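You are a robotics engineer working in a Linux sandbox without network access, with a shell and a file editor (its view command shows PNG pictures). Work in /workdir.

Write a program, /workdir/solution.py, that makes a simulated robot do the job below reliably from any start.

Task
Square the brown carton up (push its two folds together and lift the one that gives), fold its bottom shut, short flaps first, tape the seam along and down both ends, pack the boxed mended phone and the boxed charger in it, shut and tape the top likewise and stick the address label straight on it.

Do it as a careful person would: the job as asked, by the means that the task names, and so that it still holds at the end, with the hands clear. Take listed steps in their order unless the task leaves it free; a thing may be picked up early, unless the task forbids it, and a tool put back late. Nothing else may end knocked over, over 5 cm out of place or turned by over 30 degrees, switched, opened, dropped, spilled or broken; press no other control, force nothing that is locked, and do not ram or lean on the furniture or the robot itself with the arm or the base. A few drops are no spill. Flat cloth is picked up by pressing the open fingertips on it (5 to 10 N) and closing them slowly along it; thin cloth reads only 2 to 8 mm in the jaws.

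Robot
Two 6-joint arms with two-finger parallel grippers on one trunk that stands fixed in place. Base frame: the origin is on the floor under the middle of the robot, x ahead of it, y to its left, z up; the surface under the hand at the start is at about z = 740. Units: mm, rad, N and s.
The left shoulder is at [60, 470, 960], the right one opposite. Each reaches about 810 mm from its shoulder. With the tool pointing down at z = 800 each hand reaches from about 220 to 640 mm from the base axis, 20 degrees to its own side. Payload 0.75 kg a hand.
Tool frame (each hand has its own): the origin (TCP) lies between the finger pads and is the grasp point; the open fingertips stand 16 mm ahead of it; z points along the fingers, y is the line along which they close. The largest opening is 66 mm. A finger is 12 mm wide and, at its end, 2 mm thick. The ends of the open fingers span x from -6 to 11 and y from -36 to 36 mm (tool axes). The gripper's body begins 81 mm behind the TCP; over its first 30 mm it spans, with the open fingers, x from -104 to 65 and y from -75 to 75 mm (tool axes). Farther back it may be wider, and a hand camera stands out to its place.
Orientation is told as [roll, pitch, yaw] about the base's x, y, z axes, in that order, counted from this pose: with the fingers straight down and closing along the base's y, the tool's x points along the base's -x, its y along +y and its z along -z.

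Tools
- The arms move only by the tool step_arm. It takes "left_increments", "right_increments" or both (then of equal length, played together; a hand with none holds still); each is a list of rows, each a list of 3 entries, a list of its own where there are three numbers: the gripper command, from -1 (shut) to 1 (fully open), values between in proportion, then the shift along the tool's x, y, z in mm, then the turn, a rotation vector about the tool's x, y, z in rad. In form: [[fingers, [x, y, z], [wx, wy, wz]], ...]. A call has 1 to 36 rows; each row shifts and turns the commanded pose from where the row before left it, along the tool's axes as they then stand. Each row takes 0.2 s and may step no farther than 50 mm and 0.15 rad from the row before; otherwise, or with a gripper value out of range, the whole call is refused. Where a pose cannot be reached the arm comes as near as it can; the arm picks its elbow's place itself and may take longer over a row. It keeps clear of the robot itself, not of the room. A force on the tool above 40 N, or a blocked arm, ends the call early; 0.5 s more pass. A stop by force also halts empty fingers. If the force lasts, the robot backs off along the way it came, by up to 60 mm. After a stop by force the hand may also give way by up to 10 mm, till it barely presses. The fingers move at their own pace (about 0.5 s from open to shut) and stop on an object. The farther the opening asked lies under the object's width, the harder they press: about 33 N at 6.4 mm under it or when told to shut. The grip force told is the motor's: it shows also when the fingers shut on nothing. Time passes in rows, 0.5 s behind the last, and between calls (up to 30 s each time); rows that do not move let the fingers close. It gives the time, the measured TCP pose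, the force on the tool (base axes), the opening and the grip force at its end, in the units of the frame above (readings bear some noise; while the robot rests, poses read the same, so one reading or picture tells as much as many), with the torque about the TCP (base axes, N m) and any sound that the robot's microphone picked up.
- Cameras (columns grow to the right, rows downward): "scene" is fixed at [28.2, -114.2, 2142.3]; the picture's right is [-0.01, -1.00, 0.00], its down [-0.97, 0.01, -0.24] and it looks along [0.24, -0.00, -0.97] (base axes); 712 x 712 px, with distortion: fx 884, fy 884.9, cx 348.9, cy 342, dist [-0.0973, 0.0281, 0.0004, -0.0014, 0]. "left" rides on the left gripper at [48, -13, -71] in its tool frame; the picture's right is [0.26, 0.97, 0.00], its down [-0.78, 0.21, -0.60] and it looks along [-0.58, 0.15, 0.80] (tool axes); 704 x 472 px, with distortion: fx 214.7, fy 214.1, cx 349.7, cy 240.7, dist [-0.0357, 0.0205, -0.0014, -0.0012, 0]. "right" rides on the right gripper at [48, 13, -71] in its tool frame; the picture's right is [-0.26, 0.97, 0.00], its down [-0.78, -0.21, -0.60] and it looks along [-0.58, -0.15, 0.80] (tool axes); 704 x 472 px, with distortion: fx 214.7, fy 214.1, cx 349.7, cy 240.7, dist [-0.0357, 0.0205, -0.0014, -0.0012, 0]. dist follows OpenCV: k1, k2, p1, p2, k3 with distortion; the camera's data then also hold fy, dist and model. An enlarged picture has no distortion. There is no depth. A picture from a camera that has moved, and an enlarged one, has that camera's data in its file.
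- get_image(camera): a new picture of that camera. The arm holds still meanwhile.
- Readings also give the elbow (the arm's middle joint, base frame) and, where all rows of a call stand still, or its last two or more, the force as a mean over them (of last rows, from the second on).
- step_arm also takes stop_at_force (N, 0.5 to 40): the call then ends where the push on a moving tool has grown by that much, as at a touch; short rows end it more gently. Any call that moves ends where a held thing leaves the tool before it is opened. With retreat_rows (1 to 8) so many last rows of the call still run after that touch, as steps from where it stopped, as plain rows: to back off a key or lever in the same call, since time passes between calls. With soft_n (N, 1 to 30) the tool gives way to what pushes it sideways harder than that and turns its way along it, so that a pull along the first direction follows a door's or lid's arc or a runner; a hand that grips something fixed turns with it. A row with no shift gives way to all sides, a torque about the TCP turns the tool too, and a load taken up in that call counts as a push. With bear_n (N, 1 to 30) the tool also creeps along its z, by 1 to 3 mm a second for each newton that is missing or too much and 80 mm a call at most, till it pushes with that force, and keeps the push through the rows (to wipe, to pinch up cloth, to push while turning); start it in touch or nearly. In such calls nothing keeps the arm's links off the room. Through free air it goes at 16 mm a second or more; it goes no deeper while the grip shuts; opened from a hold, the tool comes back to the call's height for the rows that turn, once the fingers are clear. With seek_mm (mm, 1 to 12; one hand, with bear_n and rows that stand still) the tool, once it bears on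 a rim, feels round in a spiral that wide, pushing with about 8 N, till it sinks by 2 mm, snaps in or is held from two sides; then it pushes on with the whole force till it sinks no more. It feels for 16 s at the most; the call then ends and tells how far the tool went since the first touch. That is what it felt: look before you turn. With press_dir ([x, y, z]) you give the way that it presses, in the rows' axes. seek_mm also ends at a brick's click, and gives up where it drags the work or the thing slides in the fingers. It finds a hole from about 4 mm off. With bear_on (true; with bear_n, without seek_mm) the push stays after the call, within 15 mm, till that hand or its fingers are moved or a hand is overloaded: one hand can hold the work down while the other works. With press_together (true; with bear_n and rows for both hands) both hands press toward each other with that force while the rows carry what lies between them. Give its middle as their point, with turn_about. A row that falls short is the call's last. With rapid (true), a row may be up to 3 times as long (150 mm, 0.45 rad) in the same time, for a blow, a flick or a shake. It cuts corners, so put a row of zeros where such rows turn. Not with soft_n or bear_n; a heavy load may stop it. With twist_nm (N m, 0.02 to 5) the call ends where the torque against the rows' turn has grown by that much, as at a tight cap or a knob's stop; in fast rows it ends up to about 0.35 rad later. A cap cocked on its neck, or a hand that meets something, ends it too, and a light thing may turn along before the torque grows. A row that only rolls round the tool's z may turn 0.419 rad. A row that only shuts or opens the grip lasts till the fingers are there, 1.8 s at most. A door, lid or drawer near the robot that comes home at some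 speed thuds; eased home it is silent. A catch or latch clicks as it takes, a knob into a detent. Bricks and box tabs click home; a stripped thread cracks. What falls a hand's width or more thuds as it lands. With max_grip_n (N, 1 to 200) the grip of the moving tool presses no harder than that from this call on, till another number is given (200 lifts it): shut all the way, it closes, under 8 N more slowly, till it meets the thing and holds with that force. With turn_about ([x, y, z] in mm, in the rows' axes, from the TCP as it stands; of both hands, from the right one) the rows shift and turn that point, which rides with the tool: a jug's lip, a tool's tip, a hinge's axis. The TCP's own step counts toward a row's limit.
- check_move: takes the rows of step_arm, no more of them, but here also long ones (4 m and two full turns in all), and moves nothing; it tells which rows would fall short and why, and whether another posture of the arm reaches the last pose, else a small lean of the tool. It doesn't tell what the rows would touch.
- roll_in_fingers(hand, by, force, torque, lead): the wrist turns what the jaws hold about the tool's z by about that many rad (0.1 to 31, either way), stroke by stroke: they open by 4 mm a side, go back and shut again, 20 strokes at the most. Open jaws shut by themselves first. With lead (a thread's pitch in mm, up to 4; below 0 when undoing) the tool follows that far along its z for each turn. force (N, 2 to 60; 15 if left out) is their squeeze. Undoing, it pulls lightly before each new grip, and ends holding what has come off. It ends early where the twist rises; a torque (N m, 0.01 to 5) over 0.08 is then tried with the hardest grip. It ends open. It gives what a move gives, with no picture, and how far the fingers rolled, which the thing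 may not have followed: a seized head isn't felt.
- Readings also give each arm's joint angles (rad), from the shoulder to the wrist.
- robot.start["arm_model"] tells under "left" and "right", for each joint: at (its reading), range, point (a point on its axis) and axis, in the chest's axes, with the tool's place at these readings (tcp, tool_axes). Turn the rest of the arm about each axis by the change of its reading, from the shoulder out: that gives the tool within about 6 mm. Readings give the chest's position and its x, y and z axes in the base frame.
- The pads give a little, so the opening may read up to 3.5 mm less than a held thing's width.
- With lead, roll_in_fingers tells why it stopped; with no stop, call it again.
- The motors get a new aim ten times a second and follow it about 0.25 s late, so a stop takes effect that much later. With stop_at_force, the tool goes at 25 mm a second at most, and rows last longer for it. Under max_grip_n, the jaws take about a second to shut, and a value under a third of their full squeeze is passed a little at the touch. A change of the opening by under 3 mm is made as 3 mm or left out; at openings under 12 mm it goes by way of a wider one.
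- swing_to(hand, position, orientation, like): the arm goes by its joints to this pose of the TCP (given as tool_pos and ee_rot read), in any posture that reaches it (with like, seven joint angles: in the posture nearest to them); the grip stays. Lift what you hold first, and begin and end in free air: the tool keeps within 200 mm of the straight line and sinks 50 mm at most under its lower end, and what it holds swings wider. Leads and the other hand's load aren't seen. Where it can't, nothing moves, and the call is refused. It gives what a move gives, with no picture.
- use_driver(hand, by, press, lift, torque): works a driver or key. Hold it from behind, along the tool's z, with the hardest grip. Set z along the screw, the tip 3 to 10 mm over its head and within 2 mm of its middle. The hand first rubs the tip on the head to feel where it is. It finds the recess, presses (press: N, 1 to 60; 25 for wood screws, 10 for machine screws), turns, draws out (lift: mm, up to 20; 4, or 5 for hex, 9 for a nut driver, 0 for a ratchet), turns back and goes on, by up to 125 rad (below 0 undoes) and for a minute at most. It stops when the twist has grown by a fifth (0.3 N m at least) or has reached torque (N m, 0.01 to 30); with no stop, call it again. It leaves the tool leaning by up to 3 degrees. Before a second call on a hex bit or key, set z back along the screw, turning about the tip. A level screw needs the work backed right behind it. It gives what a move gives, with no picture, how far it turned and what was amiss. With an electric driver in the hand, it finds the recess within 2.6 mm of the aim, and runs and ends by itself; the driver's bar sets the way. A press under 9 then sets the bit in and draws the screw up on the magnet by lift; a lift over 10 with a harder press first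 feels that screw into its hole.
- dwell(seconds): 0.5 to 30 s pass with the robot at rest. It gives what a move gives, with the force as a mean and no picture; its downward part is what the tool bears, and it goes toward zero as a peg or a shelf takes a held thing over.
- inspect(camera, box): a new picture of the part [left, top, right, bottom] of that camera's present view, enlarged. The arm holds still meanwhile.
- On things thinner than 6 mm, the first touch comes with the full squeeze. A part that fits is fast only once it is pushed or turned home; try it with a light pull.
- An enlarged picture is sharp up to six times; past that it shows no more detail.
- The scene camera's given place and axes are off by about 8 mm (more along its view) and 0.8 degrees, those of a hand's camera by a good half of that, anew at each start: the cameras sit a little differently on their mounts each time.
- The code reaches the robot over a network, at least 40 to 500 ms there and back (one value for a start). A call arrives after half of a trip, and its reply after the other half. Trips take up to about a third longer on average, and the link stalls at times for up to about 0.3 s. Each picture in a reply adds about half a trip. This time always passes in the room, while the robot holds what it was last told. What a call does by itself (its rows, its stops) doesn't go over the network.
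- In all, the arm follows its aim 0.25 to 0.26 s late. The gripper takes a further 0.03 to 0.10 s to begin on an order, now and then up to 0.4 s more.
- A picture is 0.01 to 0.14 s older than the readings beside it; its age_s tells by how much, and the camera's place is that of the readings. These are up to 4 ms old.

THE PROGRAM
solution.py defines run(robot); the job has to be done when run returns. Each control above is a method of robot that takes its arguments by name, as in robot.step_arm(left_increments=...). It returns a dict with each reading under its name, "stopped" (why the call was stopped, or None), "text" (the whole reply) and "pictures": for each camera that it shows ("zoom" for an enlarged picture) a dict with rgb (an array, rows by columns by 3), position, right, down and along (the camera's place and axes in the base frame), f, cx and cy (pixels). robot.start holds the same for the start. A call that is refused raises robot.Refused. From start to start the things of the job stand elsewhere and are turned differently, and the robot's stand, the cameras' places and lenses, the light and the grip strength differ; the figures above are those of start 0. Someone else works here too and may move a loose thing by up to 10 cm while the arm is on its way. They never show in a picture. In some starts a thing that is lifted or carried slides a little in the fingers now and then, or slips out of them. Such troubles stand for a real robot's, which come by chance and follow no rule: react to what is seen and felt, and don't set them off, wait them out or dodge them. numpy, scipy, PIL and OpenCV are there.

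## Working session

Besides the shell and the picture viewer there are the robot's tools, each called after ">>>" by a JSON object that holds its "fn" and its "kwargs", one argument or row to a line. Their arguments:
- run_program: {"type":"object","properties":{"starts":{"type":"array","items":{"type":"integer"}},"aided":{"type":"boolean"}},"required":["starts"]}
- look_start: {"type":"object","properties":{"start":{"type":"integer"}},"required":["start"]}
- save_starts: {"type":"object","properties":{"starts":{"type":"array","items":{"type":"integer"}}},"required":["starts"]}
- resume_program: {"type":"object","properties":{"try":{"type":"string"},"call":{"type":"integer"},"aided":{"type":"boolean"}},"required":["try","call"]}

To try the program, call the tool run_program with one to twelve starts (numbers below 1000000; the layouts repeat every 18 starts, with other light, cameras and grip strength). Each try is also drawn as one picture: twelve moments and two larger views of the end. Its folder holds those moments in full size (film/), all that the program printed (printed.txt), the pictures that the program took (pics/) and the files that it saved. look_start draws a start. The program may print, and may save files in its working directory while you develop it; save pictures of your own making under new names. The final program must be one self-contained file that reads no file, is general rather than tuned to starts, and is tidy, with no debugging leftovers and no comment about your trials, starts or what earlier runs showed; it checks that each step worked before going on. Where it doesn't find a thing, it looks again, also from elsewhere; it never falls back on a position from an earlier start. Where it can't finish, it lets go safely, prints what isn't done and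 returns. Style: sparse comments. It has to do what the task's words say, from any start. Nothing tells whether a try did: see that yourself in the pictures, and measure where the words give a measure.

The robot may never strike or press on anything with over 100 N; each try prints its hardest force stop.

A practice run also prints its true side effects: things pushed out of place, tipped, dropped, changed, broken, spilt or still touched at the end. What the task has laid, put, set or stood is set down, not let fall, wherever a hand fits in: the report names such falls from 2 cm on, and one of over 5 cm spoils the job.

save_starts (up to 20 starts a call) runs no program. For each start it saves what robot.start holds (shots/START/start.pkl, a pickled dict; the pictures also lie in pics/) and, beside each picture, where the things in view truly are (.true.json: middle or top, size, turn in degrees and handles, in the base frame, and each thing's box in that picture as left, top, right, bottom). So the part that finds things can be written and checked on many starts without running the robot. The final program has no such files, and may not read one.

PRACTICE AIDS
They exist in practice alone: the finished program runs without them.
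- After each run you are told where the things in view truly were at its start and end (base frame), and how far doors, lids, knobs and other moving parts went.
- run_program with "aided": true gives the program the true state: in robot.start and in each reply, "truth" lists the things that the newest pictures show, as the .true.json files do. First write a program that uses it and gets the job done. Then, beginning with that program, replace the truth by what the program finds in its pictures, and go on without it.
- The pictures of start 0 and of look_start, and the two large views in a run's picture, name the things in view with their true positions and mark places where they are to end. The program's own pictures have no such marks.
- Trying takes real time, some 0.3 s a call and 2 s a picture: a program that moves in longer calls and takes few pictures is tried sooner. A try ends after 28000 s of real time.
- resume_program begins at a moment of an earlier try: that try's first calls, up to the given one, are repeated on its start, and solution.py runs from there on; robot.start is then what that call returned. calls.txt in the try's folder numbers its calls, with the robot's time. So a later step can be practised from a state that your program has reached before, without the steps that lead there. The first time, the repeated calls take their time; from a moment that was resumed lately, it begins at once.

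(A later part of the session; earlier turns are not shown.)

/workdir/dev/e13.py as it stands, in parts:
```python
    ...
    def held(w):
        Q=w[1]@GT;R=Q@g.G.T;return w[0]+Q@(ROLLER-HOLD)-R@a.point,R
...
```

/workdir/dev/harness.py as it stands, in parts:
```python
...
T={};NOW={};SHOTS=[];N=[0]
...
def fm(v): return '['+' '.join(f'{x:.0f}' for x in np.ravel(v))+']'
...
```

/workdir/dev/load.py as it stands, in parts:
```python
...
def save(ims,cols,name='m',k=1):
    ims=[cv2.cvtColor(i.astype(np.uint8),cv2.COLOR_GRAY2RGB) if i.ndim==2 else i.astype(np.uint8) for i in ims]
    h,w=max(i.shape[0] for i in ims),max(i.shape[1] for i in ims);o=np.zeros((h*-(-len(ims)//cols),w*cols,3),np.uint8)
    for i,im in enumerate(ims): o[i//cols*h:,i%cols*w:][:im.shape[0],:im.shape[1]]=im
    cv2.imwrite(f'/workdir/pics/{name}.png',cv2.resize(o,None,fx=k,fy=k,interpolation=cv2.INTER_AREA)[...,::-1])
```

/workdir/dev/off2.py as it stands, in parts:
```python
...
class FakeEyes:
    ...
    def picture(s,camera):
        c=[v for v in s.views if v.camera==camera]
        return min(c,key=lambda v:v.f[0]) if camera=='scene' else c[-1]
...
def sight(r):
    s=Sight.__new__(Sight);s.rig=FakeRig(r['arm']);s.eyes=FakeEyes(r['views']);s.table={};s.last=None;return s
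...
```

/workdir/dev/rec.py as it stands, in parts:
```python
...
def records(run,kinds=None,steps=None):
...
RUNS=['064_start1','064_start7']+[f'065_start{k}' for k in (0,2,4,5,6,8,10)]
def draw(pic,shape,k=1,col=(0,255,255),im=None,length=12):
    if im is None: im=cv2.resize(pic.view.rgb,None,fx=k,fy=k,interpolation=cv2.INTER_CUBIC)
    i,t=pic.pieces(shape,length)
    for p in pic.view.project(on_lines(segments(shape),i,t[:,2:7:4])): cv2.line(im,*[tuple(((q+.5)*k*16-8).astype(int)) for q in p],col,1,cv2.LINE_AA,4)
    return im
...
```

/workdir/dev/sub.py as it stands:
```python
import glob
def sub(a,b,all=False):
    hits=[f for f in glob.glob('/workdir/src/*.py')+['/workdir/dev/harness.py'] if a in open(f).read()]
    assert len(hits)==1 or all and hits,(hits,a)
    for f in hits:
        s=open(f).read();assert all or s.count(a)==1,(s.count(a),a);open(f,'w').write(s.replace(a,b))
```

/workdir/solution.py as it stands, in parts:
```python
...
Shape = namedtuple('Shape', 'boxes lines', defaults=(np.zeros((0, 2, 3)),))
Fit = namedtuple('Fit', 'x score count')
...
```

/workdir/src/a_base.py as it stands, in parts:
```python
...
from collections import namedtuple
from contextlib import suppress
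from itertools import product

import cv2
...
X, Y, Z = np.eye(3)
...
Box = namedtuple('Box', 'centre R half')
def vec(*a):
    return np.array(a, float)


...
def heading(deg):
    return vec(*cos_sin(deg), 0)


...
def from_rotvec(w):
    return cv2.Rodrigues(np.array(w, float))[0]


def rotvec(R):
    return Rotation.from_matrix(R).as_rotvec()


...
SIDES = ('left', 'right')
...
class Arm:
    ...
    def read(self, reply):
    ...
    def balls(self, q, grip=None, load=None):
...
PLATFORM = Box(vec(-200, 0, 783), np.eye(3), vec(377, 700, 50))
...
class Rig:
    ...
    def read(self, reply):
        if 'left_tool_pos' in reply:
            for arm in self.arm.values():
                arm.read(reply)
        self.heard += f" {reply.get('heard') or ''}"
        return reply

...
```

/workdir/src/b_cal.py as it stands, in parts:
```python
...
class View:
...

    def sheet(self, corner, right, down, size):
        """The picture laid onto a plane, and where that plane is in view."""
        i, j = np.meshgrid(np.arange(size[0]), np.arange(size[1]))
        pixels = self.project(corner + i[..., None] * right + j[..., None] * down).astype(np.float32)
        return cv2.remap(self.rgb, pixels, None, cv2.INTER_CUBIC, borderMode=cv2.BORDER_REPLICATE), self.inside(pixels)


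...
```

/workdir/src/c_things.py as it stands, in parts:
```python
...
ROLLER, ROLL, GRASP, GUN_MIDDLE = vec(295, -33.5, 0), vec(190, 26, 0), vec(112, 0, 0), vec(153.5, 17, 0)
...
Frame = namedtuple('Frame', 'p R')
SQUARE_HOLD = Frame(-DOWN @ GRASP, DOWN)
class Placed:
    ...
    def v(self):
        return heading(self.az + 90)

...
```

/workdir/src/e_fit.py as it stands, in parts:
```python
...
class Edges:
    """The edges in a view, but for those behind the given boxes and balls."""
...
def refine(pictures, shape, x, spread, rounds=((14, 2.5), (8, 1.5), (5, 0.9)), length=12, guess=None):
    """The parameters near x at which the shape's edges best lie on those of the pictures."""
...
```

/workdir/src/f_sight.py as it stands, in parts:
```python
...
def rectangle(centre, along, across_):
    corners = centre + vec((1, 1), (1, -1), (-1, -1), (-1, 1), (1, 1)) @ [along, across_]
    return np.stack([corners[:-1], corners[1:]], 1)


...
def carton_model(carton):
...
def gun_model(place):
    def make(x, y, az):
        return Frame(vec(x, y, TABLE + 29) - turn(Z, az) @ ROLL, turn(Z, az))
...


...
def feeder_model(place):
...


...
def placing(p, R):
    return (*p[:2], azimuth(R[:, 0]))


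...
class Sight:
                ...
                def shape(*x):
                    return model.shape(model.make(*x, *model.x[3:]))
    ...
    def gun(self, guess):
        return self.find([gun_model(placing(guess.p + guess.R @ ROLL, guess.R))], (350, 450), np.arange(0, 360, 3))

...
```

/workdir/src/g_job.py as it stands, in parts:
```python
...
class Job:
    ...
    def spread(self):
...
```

View /workdir/pics/m.png

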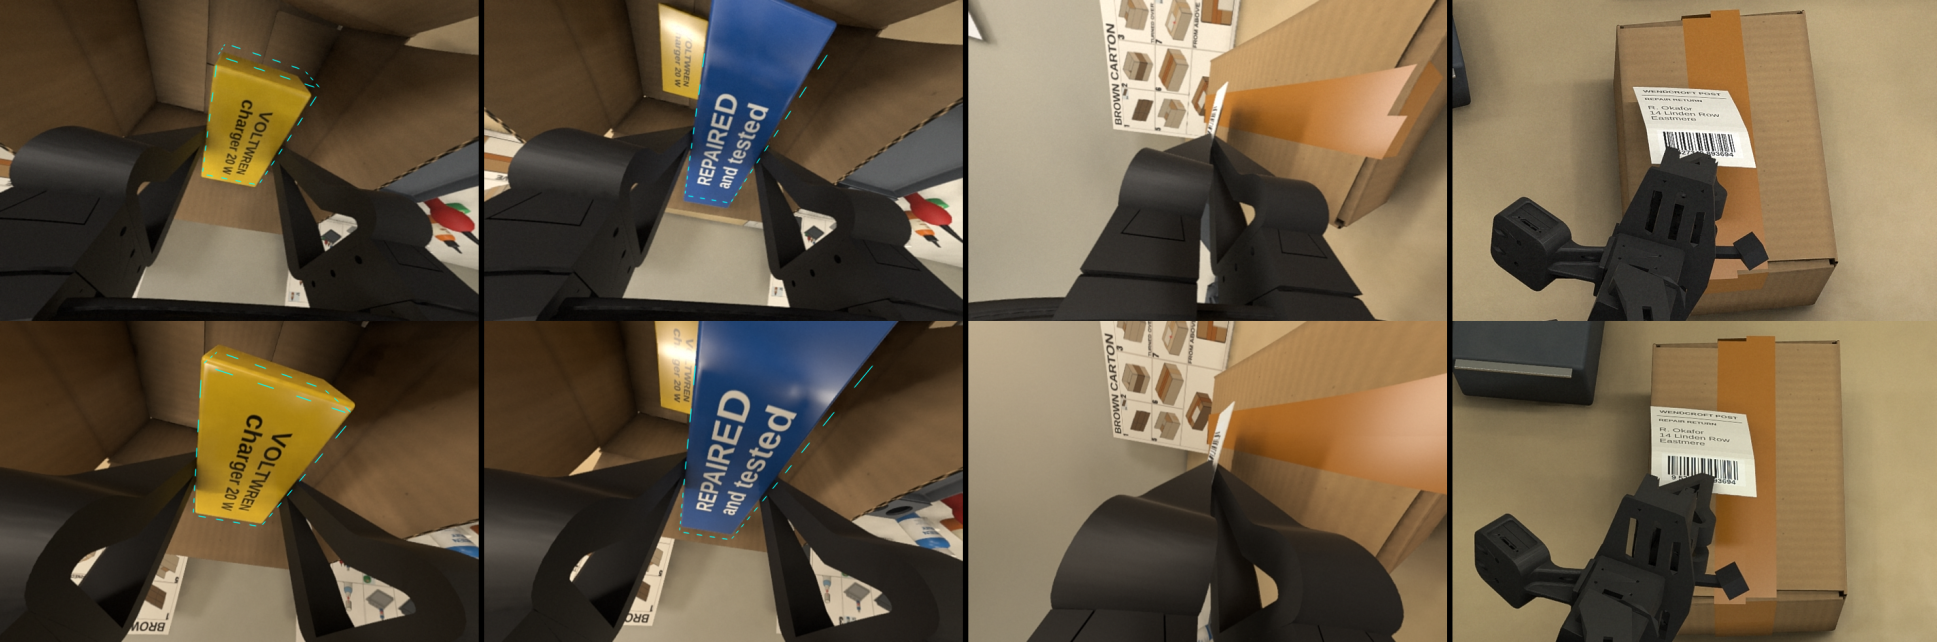

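```bash
cd /workdir && python3 - <<'E'
import sys;sys.path.insert(0,'dev')
from sub import sub
sub('''    def sheet(self, corner''','''    def reduced(self, k):
        view = copy(self)
        view.rgb = cv2.resize(self.rgb, None, fx=1 / k, fy=1 / k, interpolation=cv2.INTER_AREA)
        view.f, view.middle, view.size = self.f / k, (self.middle + 0.5) / k - 0.5, self.size / k
        return view

    def sheet(self, corner''')
sub("from contextlib import suppress\n","from contextlib import suppress\nfrom copy import copy\n")
open('src/f_sight.py','a').write('''
    def in_hand(self, side, held, shape, spread):
        """A held thing's frame in the tool's axes, as that hand's camera sees it."""
        arm, view = self.rig.arm[side], self.eyes.picture(side)
        pictures = Edges(view.reduced(4)), Edges(view.reduced(2))

        def make(*x):
            R = from_rotvec(np.radians(x[3:]))
            return Frame(R @ held.p + x[:3], R @ held.R)

        def seen(*x):
            p, R = make(*x)
            return shape(Frame(arm.p + arm.R @ p, arm.R @ R))

        best = Fit(0, -1, 0)
        for dx, dz, pitch in product((0, -12, 12), (0, 12), (0, -10, 10)):
            start = vec(dx, 0, dz, 0, pitch, 0)
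            x = refine(pictures[:1], seen, start, spread, rounds=((10, 1.5), (5, 0.8)), length=LEN).x
            fit = refine(pictures[1:], seen, x, spread, rounds=((6, 1.2), (4, 0.8)), length=LEN, guess=start)
            best = fit if fit.score > best.score + 0.03 else best
        self.fit = best, seen
        return make(*best.x * (1, 0, 1, 0, 1, spread[5] > 2))

    def held_item(self, held, half):
        return self.in_hand('left', held, lambda item: Shape([Box(*item, half - 0.5)]), (6, 2, 6, 1, 5, 1))

    def held_gun(self, held):
        return self.in_hand('right', held, gun_shape, (6, 2, 6, 1, 4, 5))
LEN = 10
''')
E
cd dev; cat > t3.py <<'E'
exec(open('off2.py').read())
ims=[]
def par(h,ref):
    R=h.R@ref.R.T;return np.r_[h.p-R@ref.p,np.degrees(rotvec(R))]
for run in ['065_start5','065_start8','065_start0','065_start6','074_start5']:
    o=run
    for i,r in enumerate(records(run,['held_gun'])[:7]):
        s=sight(r);t=time.time();h=s.held_gun(SQUARE_HOLD);f,seen=s.fit;T=r['result']
        o+=f' |{fm(f.x)}{f.score*100:.0f} r{fm(h.p+h.R@ROLLER-T.p-T.R@ROLLER)}'
        if i in (0,3) : ims.append(draw(Edges(r['views'][0]),seen(*f.x),length=10)[:,180:500])
    print(o,round(time.time()-t,1))
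save(ims,5)
E
python3 t3.py
```

```text
065_start5 |[-13 -0 5 0 4 0]47 r[-7 2 1] |[-15 -1 5 -0 4 1]50 r[-8 2 -1] |[-27 -1 6 0 7 -0]48 r[-6 3 -1] |[-20 0 3 -0 5 0]49 r[-2 -1 -8] |[-28 -3 6 -1 5 3]53 r[-7 2 1] |[-9 -0 4 0 -0 0]45 r[-7 1 -1] |[-9 -1 4 0 -0 0]45 r[-6 2 0] 0.5
065_start8 |[-10 -2 5 1 1 -0]49 r[-13 -3 1] |[-9 -1 4 1 1 -0]50 r[-14 -4 0] |[-12 -1 5 2 1 -1]49 r[-15 -4 -1] |[-8 -4 3 1 2 -0]47 r[-6 -2 2] |[-12 -2 5 0 -1 1]48 r[-13 -2 0] |[-15 -2 8 1 5 0]50 r[-13 -3 -1] |[-25 -2 9 1 7 0]56 r[-17 -5 5] 0.5
065_start0 |[-21 -1 4 1 2 1]50 r[-10 5 3] |[-18 -1 3 1 1 0]43 r[-5 11 0] |[-24 -2 4 2 2 -0]47 r[-9 6 1] |[-21 0 2 0 2 0]44 r[-13 3 1] |[-22 -2 2 0 -0 2]43 r[-8 7 2] |[-16 -1 2 1 -2 1]47 r[-8 5 2] |[-17 -2 2 1 -2 0]45 r[-6 8 -1] 0.5
065_start6 |[-8 -0 3 -1 -0 0]47 r[-6 -5 -1] |[-11 -1 3 1 -0 1]43 r[-9 -4 -1] |[-15 -1 4 -1 1 -0]46 r[-9 -2 1] |[-13 -2 3 -0 1 1]45 r[-4 -3 3] |[-14 -1 3 -1 1 2]43 r[-6 -2 -3] |[-8 -0 2 -2 0 0]44 r[-7 -5 -2] |[-8 -0 2 -1 1 0]41 r[-9 -2 0] 0.5
074_start5 |[-9 -1 4 0 -0 0]46 r[-8 1 -0] |[-10 -1 4 0 -0 0]45 r[-6 1 -3] |[-10 -1 4 0 -0 0]46 r[-6 1 -3] |[-20 -1 4 1 0 -1]49 r[-7 3 -2] |[-17 0 3 -0 0 0]45 r[-7 0 1] |[-15 -4 2 -1 -0 14]53 r[-5 7 -1] |[-8 -1 -2 -0 1 11]51 r[5 6 -1] 0.5
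```

View /workdir/pics/m.png

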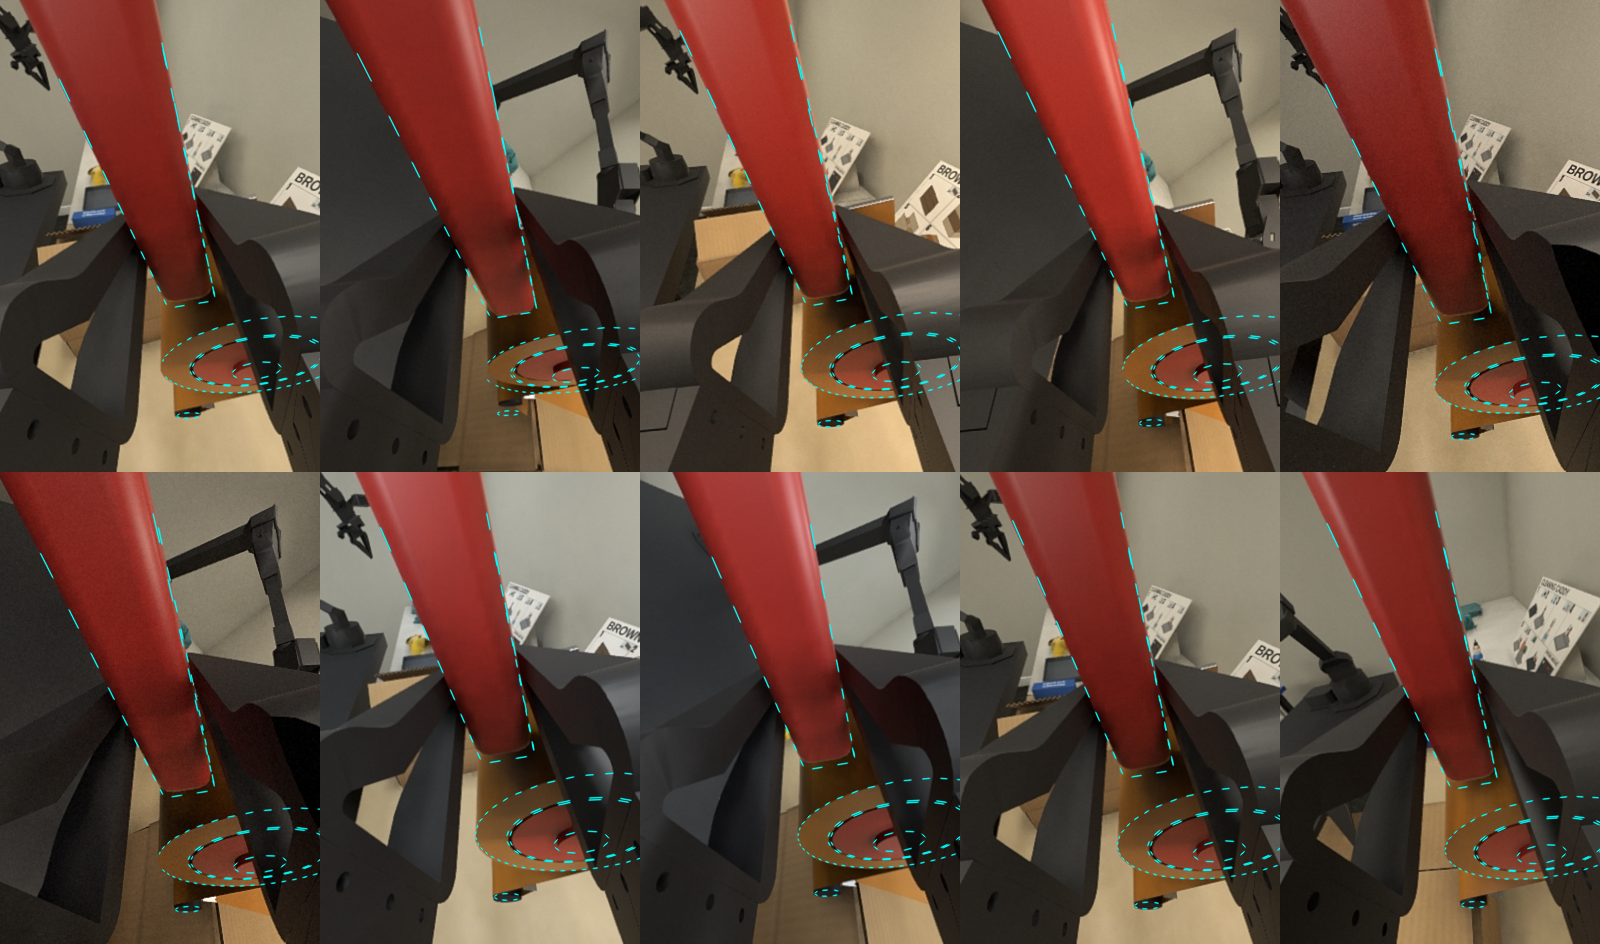

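```bash
cd /workdir/dev; cat > t3.py <<'E'
exec(open('off2.py').read())
names='hend hw hz R1 R2 hubz bossz bossR rollerz'.split()
G=vec(128,11,16,54.4,37.5,24,29,14.5,25)
def gshape(gun,hend,hw,hz,R1,R2,hubz,bossz,bossR,rollerz):
    def rim(c,z,r,n,a=0,b=360):
        P=gun.p+np.array([c+Z*z+heading(k)*r for k in np.linspace(a,b,n+1)])@gun.R.T;return np.stack([P[:-1],P[1:]],1)
    return Shape([],np.vstack([rectangle(gun.p+gun.R@vec(hend/2,0,hz),gun.R[:,0]*hend/2,gun.R[:,1]*hw),rim(ROLL,24,R1,12,175,365),rim(ROLL,hubz,R2,10,175,365),rim(ROLL,bossz,bossR,5,175,365),rim(ROLLER,rollerz,12.3,4,-100,100)]))
D=[]
for run in RUNS:
    for r in records(run,['held_gun'])[0:3:2]: D.append((r,Edges(r['views'][0])))
def seen(r,x,g):
    a=r['arm']['right'];R=from_rotvec(np.radians(x[3:6]));return gshape(Frame(a.p+a.R@(R@SQUARE_HOLD.p+x[:3]),a.R@R@SQUARE_HOLD.R),*g)
def par(h): R=h.R@SQUARE_HOLD.R.T;return np.r_[h.p-R@SQUARE_HOLD.p,np.degrees(rotvec(R))]
X0=[par(r['result'])*vec(1,0,0,0,0,0)+vec(0,0,3,0,0,0) for r,_ in D];X=list(X0)
for it in range(4):
    gs=[];sc=[]
    for i,(r,p) in enumerate(D):
        f=refine([p],lambda *x:seen(r,vec(*x),G),X[i],(3,2,4,1,3,1),rounds=((14,3),(8,2),(5,1.2)),length=7,guess=X0[i]);X[i]=f.x;sc.append(f.score)
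        f=refine([p],lambda *x:seen(r,vec(*x[:6]),x[6:]),[*f.x,*G],(1,1,1,.5,1,.5,2,.01,2,.5,.8,1.5,2,.5,2),rounds=((8,2),(6,1.3),(5,1)),length=7);gs.append(f.x[6:])
    G=G+1.3*(np.mean(gs,0)-G);print(dict(zip(names,G.round(1).tolist())),round(np.mean(sc),2),np.mean(np.array(X)-X0,0),np.std(np.array(X)-X0,0))
save([draw(p,seen(r,x,G),length=7)[170:,250:500] for (r,p),x in list(zip(D,X))[::5]],4,k=1.7)
E
python3 t3.py
```

```text
{'hend': 126.7, 'hw': 11.0, 'hz': 14.7, 'R1': 54.5, 'R2': 37.6, 'hubz': 24.2, 'bossz': 28.7, 'bossR': 14.5, 'rollerz': 25.4} 0.62 [-4.9  0.4 -1.3  0.1  0.4  0. ] [2.8 1.  2.1 0.3 1.7 0.6]
{'hend': 127.2, 'hw': 11.0, 'hz': 14.0, 'R1': 54.6, 'R2': 37.7, 'hubz': 24.1, 'bossz': 28.7, 'bossR': 14.4, 'rollerz': 25.5} 0.69 [-5.9  0.  -1.  -0.   0.6 -0.1] [2.5 0.7 1.3 0.2 2.1 0.6]
{'hend': 127.6, 'hw': 11.0, 'hz': 13.7, 'R1': 54.7, 'R2': 37.8, 'hubz': 24.1, 'bossz': 28.6, 'bossR': 14.4, 'rollerz': 25.4} 0.7 [-5.8 -0.  -1.3  0.   0.7 -0.2] [2.4 0.7 1.3 0.2 2.1 0.6]
{'hend': 128.1, 'hw': 11.0, 'hz': 13.4, 'R1': 54.7, 'R2': 37.8, 'hubz': 24.1, 'bossz': 28.6, 'bossR': 14.4, 'rollerz': 25.6} 0.7 [-5.5  0.  -1.4  0.1  0.8 -0.3] [2.4 0.7 1.3 0.3 2.1 0.6]
```

View /workdir/pics/m.png

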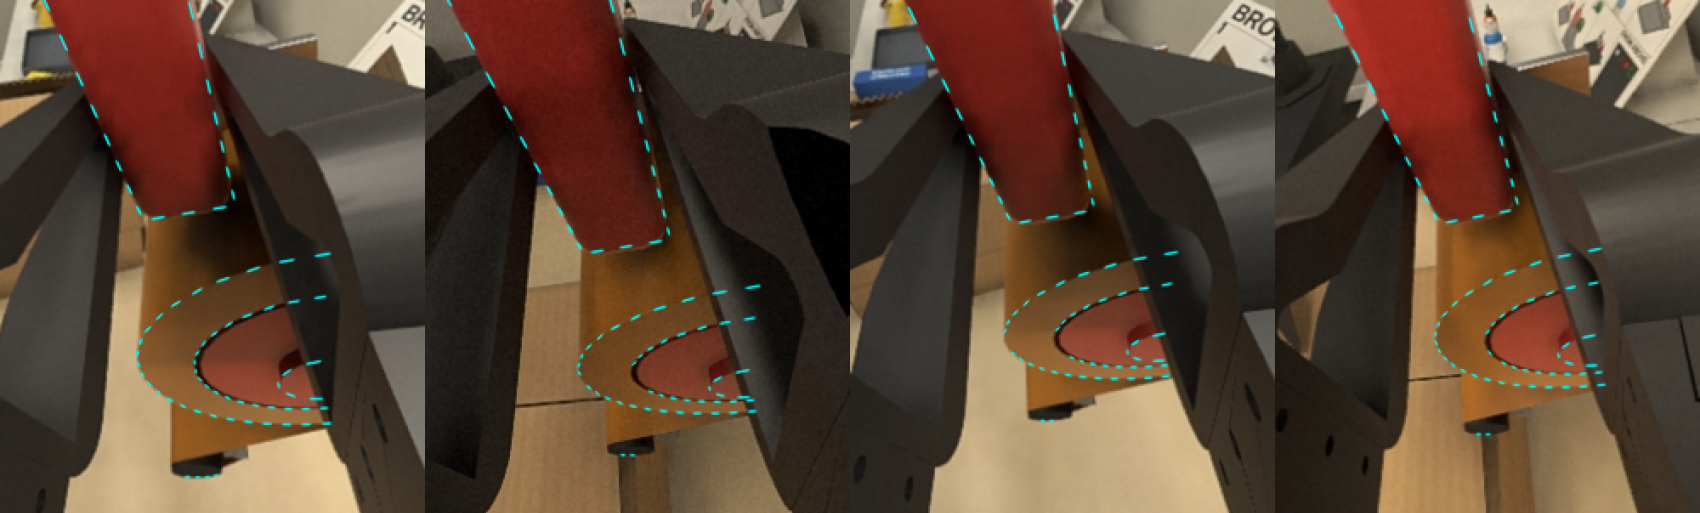

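```bash
cd /workdir/dev; cat > t5.py <<'E'
exec(open('off2.py').read())
for run in RUNS:
    R=records(run,['survey','held_gun']);a,b=R[0]['arm'],R[1]['arm']
    # level of the table in the calibrated frame, from the flat carton and label seen in all views
    r=R[0];P=[Edges(v,[PLATFORM],r['arm'][v.camera].balls(v.q,1.0)) if v.q is not None else Edges(v,[PLATFORM]) for v in r['views']];L=r['result'];o=[]
    for m in (carton_model(L.flat),feeder_model(placing(*L.label)),gun_model(placing(L.gun.p+L.gun.R@ROLL,L.gun.R))):
        def sh(*x):
            s=m.shape(m.make(*x[:-1]));return Shape([k._replace(centre=k.centre+Z*x[-1]) for k in s.boxes],s.lines+Z*x[-1])
        f=refine(P,sh,[*m.x,0],[*m.spread,5]);o.append(f.x[-1])
    print(run,[round(float((b[s].shift-a[s].shift)[2]),1) for s in SIDES],np.array(o))
E
python3 t5.py
```

```text
064_start1 [-2.5, 0.2] [0.6 2.1 1.5]
064_start7 [-4.7, -1.6] [3.1 4.2 3.6]
065_start0 [-3.9, -0.2] [0.9 3.5 1. ]
065_start2 [-1.4, -0.3] [0.4 1.1 0.1]
065_start4 [-2.2, -0.0] [-0.   0.3  1.2]
065_start5 [-2.4, -0.6] [1.4 2.4 0.2]
065_start6 [-2.6, 2.2] [-0.2 -0.6 -2.6]
065_start8 [2.2, 4.5] [-3.8 -5.3 -5.7]
065_start10 [-3.6, -0.5] [ 1.5  3.6 -0.6]
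```

```bash
cd /workdir && ls && wc -l src/* && cat b.sh && cat src/f_sight.py
```

```text
__pycache__
b.sh
dev
mont.py
pics
runs
shots
solution.py
src
start0
  489 src/a_base.py
  171 src/b_cal.py
  266 src/c_things.py
  188 src/d_plan.py
  164 src/e_fit.py
  259 src/f_sight.py
  507 src/g_job.py
 2044 total
#!/bin/bash
# ./b.sh [-r RUN STEP] [python assignments]   builds the practice program
cd /workdir; R="RESUME=None"
if [ "$1" = -r ]; then
  f=$(find runs/$2* -name "mark_$3.pkl" | head -1)
  R=$(python3 -c "
import base64,pickle,sys,zlib
b=open('$f','rb').read();print('RESUME=%r'%base64.b64encode(zlib.compress(b)));print('$f call',pickle.loads(b)[1],file=sys.stderr)")
  shift 3
fi
(cat src/*.py dev/harness.py; echo "$R"; echo "TRUTH=True;UNTIL=99;SHOW=(2,5,7,10,14,16)"; for a in "$@"; do echo "$a"; done) > solution.py; python3 -m py_compile solution.py; date


# ------------------------------------------------------------------- sight

def carton_boxes(middle, u, v, angle, upper, lower):
    """Walls and flaps as slabs; the flaps' angles go -u, +u, -v, +v."""
    up, boxes = np.cross(u, v), []
    w = u * cos_sin(angle)[0] + v * cos_sin(angle)[1]
    side = np.cross(w, up)
    walls = [(u * HALF_LONG * s, side * s, w, HALF_WIDE, CARD) for s in (-1, 1)] + [(w * HALF_WIDE * s, v * s, u, HALF_LONG, 0) for s in (-1, 1)]
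    for (offset, out, along, half, drop), *angles in zip(walls, upper, lower):
        centre = middle + offset + out * CARD / 2
        boxes.append(Box(centre, np.array([along, out, up]).T, vec(half + 1.5, CARD / 2, HALF_HIGH - drop)))
        for end, (c, s) in zip((up, -up), map(cos_sin, angles)):
            d = end * c - out * s
            boxes.append(Box(centre + end * (HALF_HIGH - drop) + d * 38, np.array([along, out * c + end * s, d]).T,
                             vec(half - 3, CARD / 2, 38)))
    return boxes


def lying_shape(carton):
    c, s = np.multiply(cos_sin(carton.angle), HALF_WIDE)
    return Shape(carton_boxes(carton.at(c, 0, CARD + s), carton.u, Z, carton.angle, [0] * 4, [0] * 4))


def standing_shape(carton):
    tape = [Box(carton.at(0, 0, 3.2), turn(Z, carton.az), vec(HALF_LONG, 24, 0.6))] * (carton.longs == SHUT)
    return Shape(tape + carton_boxes(carton.at(0, 0, -HALF_HIGH), carton.u, carton.v, 90 - carton.skew,
                                     carton.shorts + carton.longs, [90 * (carton.level == RIM_UPRIGHT)] * 4))


def gun_shape(gun):
    def rim(centre, z, radius, count):
        return ring(gun.p + gun.R @ (centre + Z * z), gun.R, radius, count)
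    return Shape([Box(gun.p + gun.R @ vec(65.7, 0.5, 0), gun.R, vec(64.5, 10.8, 16.5))],
                 np.vstack([rim(ROLL, 25, 54.5, 24), rim(ROLL, 25, 38.4, 18), rim(ROLL, 25, 36.8, 18),
                            rim(ROLL, 28, 14.5, 8), rim(ROLLER, 27, 12.5, 7)]))


def rectangle(centre, along, across_):
    corners = centre + vec((1, 1), (1, -1), (-1, -1), (-1, 1), (1, 1)) @ [along, across_]
    return np.stack([corners[:-1], corners[1:]], 1)


def label_lines(label):
    return rectangle(label.p, *(label.R[:, :2] * LABEL / 2).T)


def feeder_shape(label):
    return Shape([], np.vstack([label_lines(label), rectangle(label.p + label.R @ vec(30, 0, -2), *(label.R[:, :2] * (54.5, 59.3)).T)[[0, 1, 3]]]))


def leaflet_shape(leaflet):
    return Shape([], rectangle(leaflet.p + leaflet.R[:, 2] * 152.5, leaflet.R[:, 1] * 211, leaflet.R[:, 2] * 152.5))


# x holds a thing's x, y and azimuth and what else gives its shape; make turns these into the thing.
Model = namedtuple('Model', 'name make shape x spread level')


def carton_model(carton):
    if isinstance(carton, Lying):
        return Model('carton', Lying, lying_shape, carton, (6, 6, 2, 4), carton.hull().centre[2])

    def make(x, y, az, skew, *flaps):
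        return Standing(x, y, az, carton.level, flaps[:2] or SHUT, flaps[2:] or SHUT, skew)
    loose = (carton.shorts + carton.longs) * (carton.longs != SHUT)
    return Model('carton', make, standing_shape, (*carton[:3], carton.skew, *loose), [6, 6, 2, 2] + [6] * len(loose), carton.level)


def item_model(name, half, place):
    def make(x, y, az):
        return Box(vec(x, y, TABLE + half[2]), turn(Z, az), half)
    return Model(name, make, lambda box: Shape([box]), place, (5, 5, 3), TABLE + 2 * half[2])


def gun_model(place):
    def make(x, y, az):
        return Frame(vec(x, y, TABLE + 29) - turn(Z, az) @ ROLL, turn(Z, az))
    return Model('gun', make, gun_shape, place, (5, 5, 2), TABLE + 54)


def label_model(place, height, shape):
    return Model('label', lambda x, y, az: Frame(vec(x, y, height), turn(Z, az)), shape, place, (5, 5, 2), height)


def feeder_model(place):
    return label_model(place, TABLE + LABEL_HEIGHT, feeder_shape)


def leaflet_model(place):
    def make(x, y, az):
        return Frame(vec(x, y, TABLE), turn(Z, az) @ turn(Y, 29))
    return Model('leaflet', make, leaflet_shape, place, (6, 6, 2), TABLE + 60)


def placing(p, R):
    return (*p[:2], azimuth(R[:, 0]))


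def fitted(model, pictures, x=None, **options):
    return refine(pictures, lambda *x: model.shape(model.make(*x)), model.x if x is None else x, model.spread, **options)


# A thing's tones less the table's, weighted like this, exceed 1.
COLOURS = {'phone': vec(0, -1.5, -1.5), 'charger': vec(0, -3, 3), 'gun': vec(0, 2, -2)}
OWN_BOXES = {'gun': ('gun', 'roll'), 'label': ('feeder',)}
SURE, LIKELY = 0.55, 0.36


class Sight:
    """Finds things in pictures, and sees how the work has come out."""

    def __init__(self, rig):
        self.rig, self.eyes = rig, Eyes(rig)
        self.table, self.last = {}, None

    def edges(self, view, *names):
        """A view's edges, with the arms and all but the named things in the way."""
        skip = [box for name in names for box in OWN_BOXES.get(name, [name])]
        return Edges(view, [box for name, box in dict(self.rig.boxes, carton=self.rig.hull).items() if name not in skip],
                     np.vstack([arm.balls(arm.q) for arm in self.rig.arm.values()]))

    def close_up(self, model, x, whole=None):
        points = segments(model.shape(model.make(*x))).reshape(-1, 3)
        self.near = self.edges(self.eyes.zoom((points.min(0) + points.max(0)) / 2, 250, whole), model.name)
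        return self.near

    def glance(self, camera, *names):
        picture = self.edges(self.eyes.picture(camera), *names)
        points = grid(vec(410, -130, TABLE), (110, 280), 10)
        if picture.sees(points).sum() > 100 or camera not in self.table:
            self.table[camera] = np.median(picture.at(points[picture.sees(points)]), 0)
        return picture

    def glances(self, model):
        """The scene camera's view, and then a hand's from above one place after another."""
        yield self.glance('scene', model.name)
        for x, y in [model.x[:2]] + [(400, y) for y in (250, 20, -230, -480)]:
            side, point = SIDES[int(y < 0)], vec(np.clip(x, 300, 600), y, TABLE)
            out = heading(azimuth(point - SHOULDER[side]))
            along = lean(out, np.interp(norm(point - SHOULDER[side]), (450, 750), (5, 35)))
            with suppress(Failed):
                self.rig.park(SIDES[side == 'left'])
                self.rig.enter(side, [Pose(point - along * 270, hand(along, across(out), out), 1.0)])
                yield self.glance(side, model.name)

    def colour(self, name, picture, points):
        """How strongly the thing's colour shows around each point of a grid."""
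        return cv2.blur((picture.at(points) - self.table[picture.view.camera]) @ COLOURS[name] * picture.sees(points), (5, 5))

    def patches(self, model, picture, reach):
        """Sets of places within reach where the thing may be: where its colour is, if it has one."""
        points = grid(vec(*model.x[:2], model.level), reach)
        if model.name not in COLOURS:
            return [points.reshape(-1, 3)]
        colour = self.colour(model.name, picture, points)
        mask = cv2.dilate((colour > max(1, 0.65 * colour.max())).astype(np.uint8), np.ones((7, 7)))
        _, labels, stats, _ = cv2.connectedComponentsWithStats(mask)
        return [points[labels == k] for k in 1 + np.argsort(-stats[1:, 4])[:6]]

    def find(self, models, reach, turns):
        """The thing as one of its models has it: where it is expected, or else wherever it is seen."""
        fit = fitted(models[0], [self.close_up(models[0], models[0].x)])
        if fit.score > SURE:
            return models[0].make(*fit.x)
        for picture in self.glances(models[0]):
            found = []
            for model in models:
                def shape(*x):
                    return model.shape(model.make(*x, *model.x[3:]))
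                starts = [x for places in self.patches(model, picture, reach) for x in search(picture, shape, places, model.x[2] + turns)]
                found += [(fitted(model, [picture], (*x, *model.x[3:])), model) for x in [model.x[:3]] + starts]
            found = sorted(found, key=lambda k: -k[0].score)[:3]
            near = self.close_up(found[0][1], found[0][0].x, picture.view)
            fit, model = max([(fitted(model, [near], fit.x), model) for fit, model in found], key=lambda k: k[0].score)
            if fit.score > LIKELY:
                return model.make(*fit.x)
        raise Failed(f'the {model.name} was not found')

    def survey(self):
        rig = self.rig
        self.eyes.calibrate()
        self.glance('scene')
        leaflet = self.find([leaflet_model((650, -200, 0))], (180, 220), np.arange(-12, 13, 2))
        rig.boxes['leaflet'] = Box(leaflet.p + leaflet.R @ vec(22, 0, 153), leaflet.R, vec(24, 212, 154))
        label = self.label(Frame(vec(550, 150, TABLE), np.eye(3)))
        rig.boxes['feeder'] = feeder_box(label)
        fixed = dict(rig.boxes)
        items = {name: self.item(name, Box(vec(400, 150, TABLE), np.eye(3), size / 2)) for name, size in ITEMS.items()}
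        gun = self.gun(Frame(vec(250, -500, TABLE), np.eye(3)))
        rig.boxes.update(items, **gun_boxes(gun))
        flat = self.last = self.find([carton_model(Lying(400, -100, -90, 2))], (190, 220), np.arange(-39, 40, 3))
        rig.park()
        return Layout(flat, items, gun, label, fixed, *self.bare_table(items))

    def bare_table(self, items):
        """The table's front edge, and the points where it is not seen to be bare."""
        picture, points = self.glance('scene'), grid(vec(400, 100, TABLE), (300, 500))
        tone = picture.at(points) - self.table['scene']
        taken = ~picture.sees(points) | (tone[..., 0] < -0.25) & (tone[..., 1] + tone[..., 2] < -0.25) | (tone[..., 0] < -0.8)
        taken &= ~hidden(points, picture.view.c, [box._replace(half=box.half + 5) for box in items.values()])
        taken = cv2.morphologyEx(taken.astype(np.uint8), cv2.MORPH_OPEN, np.ones((3, 3))) > 0
        clutter = points[::3, ::3][taken[::3, ::3]]
        return np.median(points[taken.argmin(0), 0, 0]), np.c_[clutter, np.zeros(len(clutter))]

    def carton(self, guess):
        """The carton, which is near the guess unless a step has left it as it was before."""
        models = [carton_model(carton) for carton in {guess: 0, self.last: 0}]
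        carton = self.find(models, 130, np.arange(-48, 49, 4))
        model = carton_model(carton)
        best = fitted(model, [self.near])
        for k, angles in zip(range(4, len(best.x)), [(0, 45, 93)] * 2 + [(-20, 0, 25, 53)] * 2):
            for angle in angles:
                if abs(best.x[k] - angle) > 15:
                    other = fitted(model, [self.near], np.r_[best.x[:k], angle, best.x[k + 1:]], rounds=((8, 1.5), (5, 0.9)))
                    best = other if other.score > best.score + 0.03 else best
        self.last = model.make(*best.x)
        return self.last

    def item(self, name, guess):
        length, width, height = ITEMS[name] / 2
        halves = sorted([vec(length, width, height), vec(length, height, width)], key=lambda half: norm(half - guess.half))
        return self.find([item_model(name, half, placing(*guess[:2])) for half in halves], (350, 600), np.arange(0, 180, 6))

    def gun(self, guess):
        return self.find([gun_model(placing(guess.p + guess.R @ ROLL, guess.R))], (350, 450), np.arange(0, 360, 3))

    def label(self, guess):
        return self.find([feeder_model(placing(*guess))], (200, 300), np.arange(-50, 51, 5))

    def in_hand(self, side, held, shape, spread):
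        """A held thing's frame in the tool's axes, as that hand's camera sees it."""
        arm, view = self.rig.arm[side], self.eyes.picture(side)
        pictures = Edges(view.reduced(4)), Edges(view.reduced(2))

        def make(*x):
            R = from_rotvec(np.radians(x[3:]))
            return Frame(R @ held.p + x[:3], R @ held.R)

        def seen(*x):
            p, R = make(*x)
            return shape(Frame(arm.p + arm.R @ p, arm.R @ R))

        best = Fit(0, -1, 0)
        for dx, dz, pitch in product((0, -12, 12), (0, 12), (0, -10, 10)):
            start = vec(dx, 0, dz, 0, pitch, 0)
            x = refine(pictures[:1], seen, start, spread, rounds=((10, 1.5), (5, 0.8)), length=LEN).x
            fit = refine(pictures[1:], seen, x, spread, rounds=((6, 1.2), (4, 0.8)), length=LEN, guess=start)
            best = fit if fit.score > best.score + 0.03 else best
        self.fit = best, seen
        return make(*best.x * (1, 0, 1, 0, 1, spread[5] > 2))

    def held_item(self, held, half):
        return self.in_hand('left', held, lambda item: Shape([Box(*item, half - 0.5)]), (6, 2, 6, 1, 5, 1))

    def held_gun(self, held):
        return self.in_hand('right', held, gun_shape, (6, 2, 6, 1, 4, 5))
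LEN = 10
```

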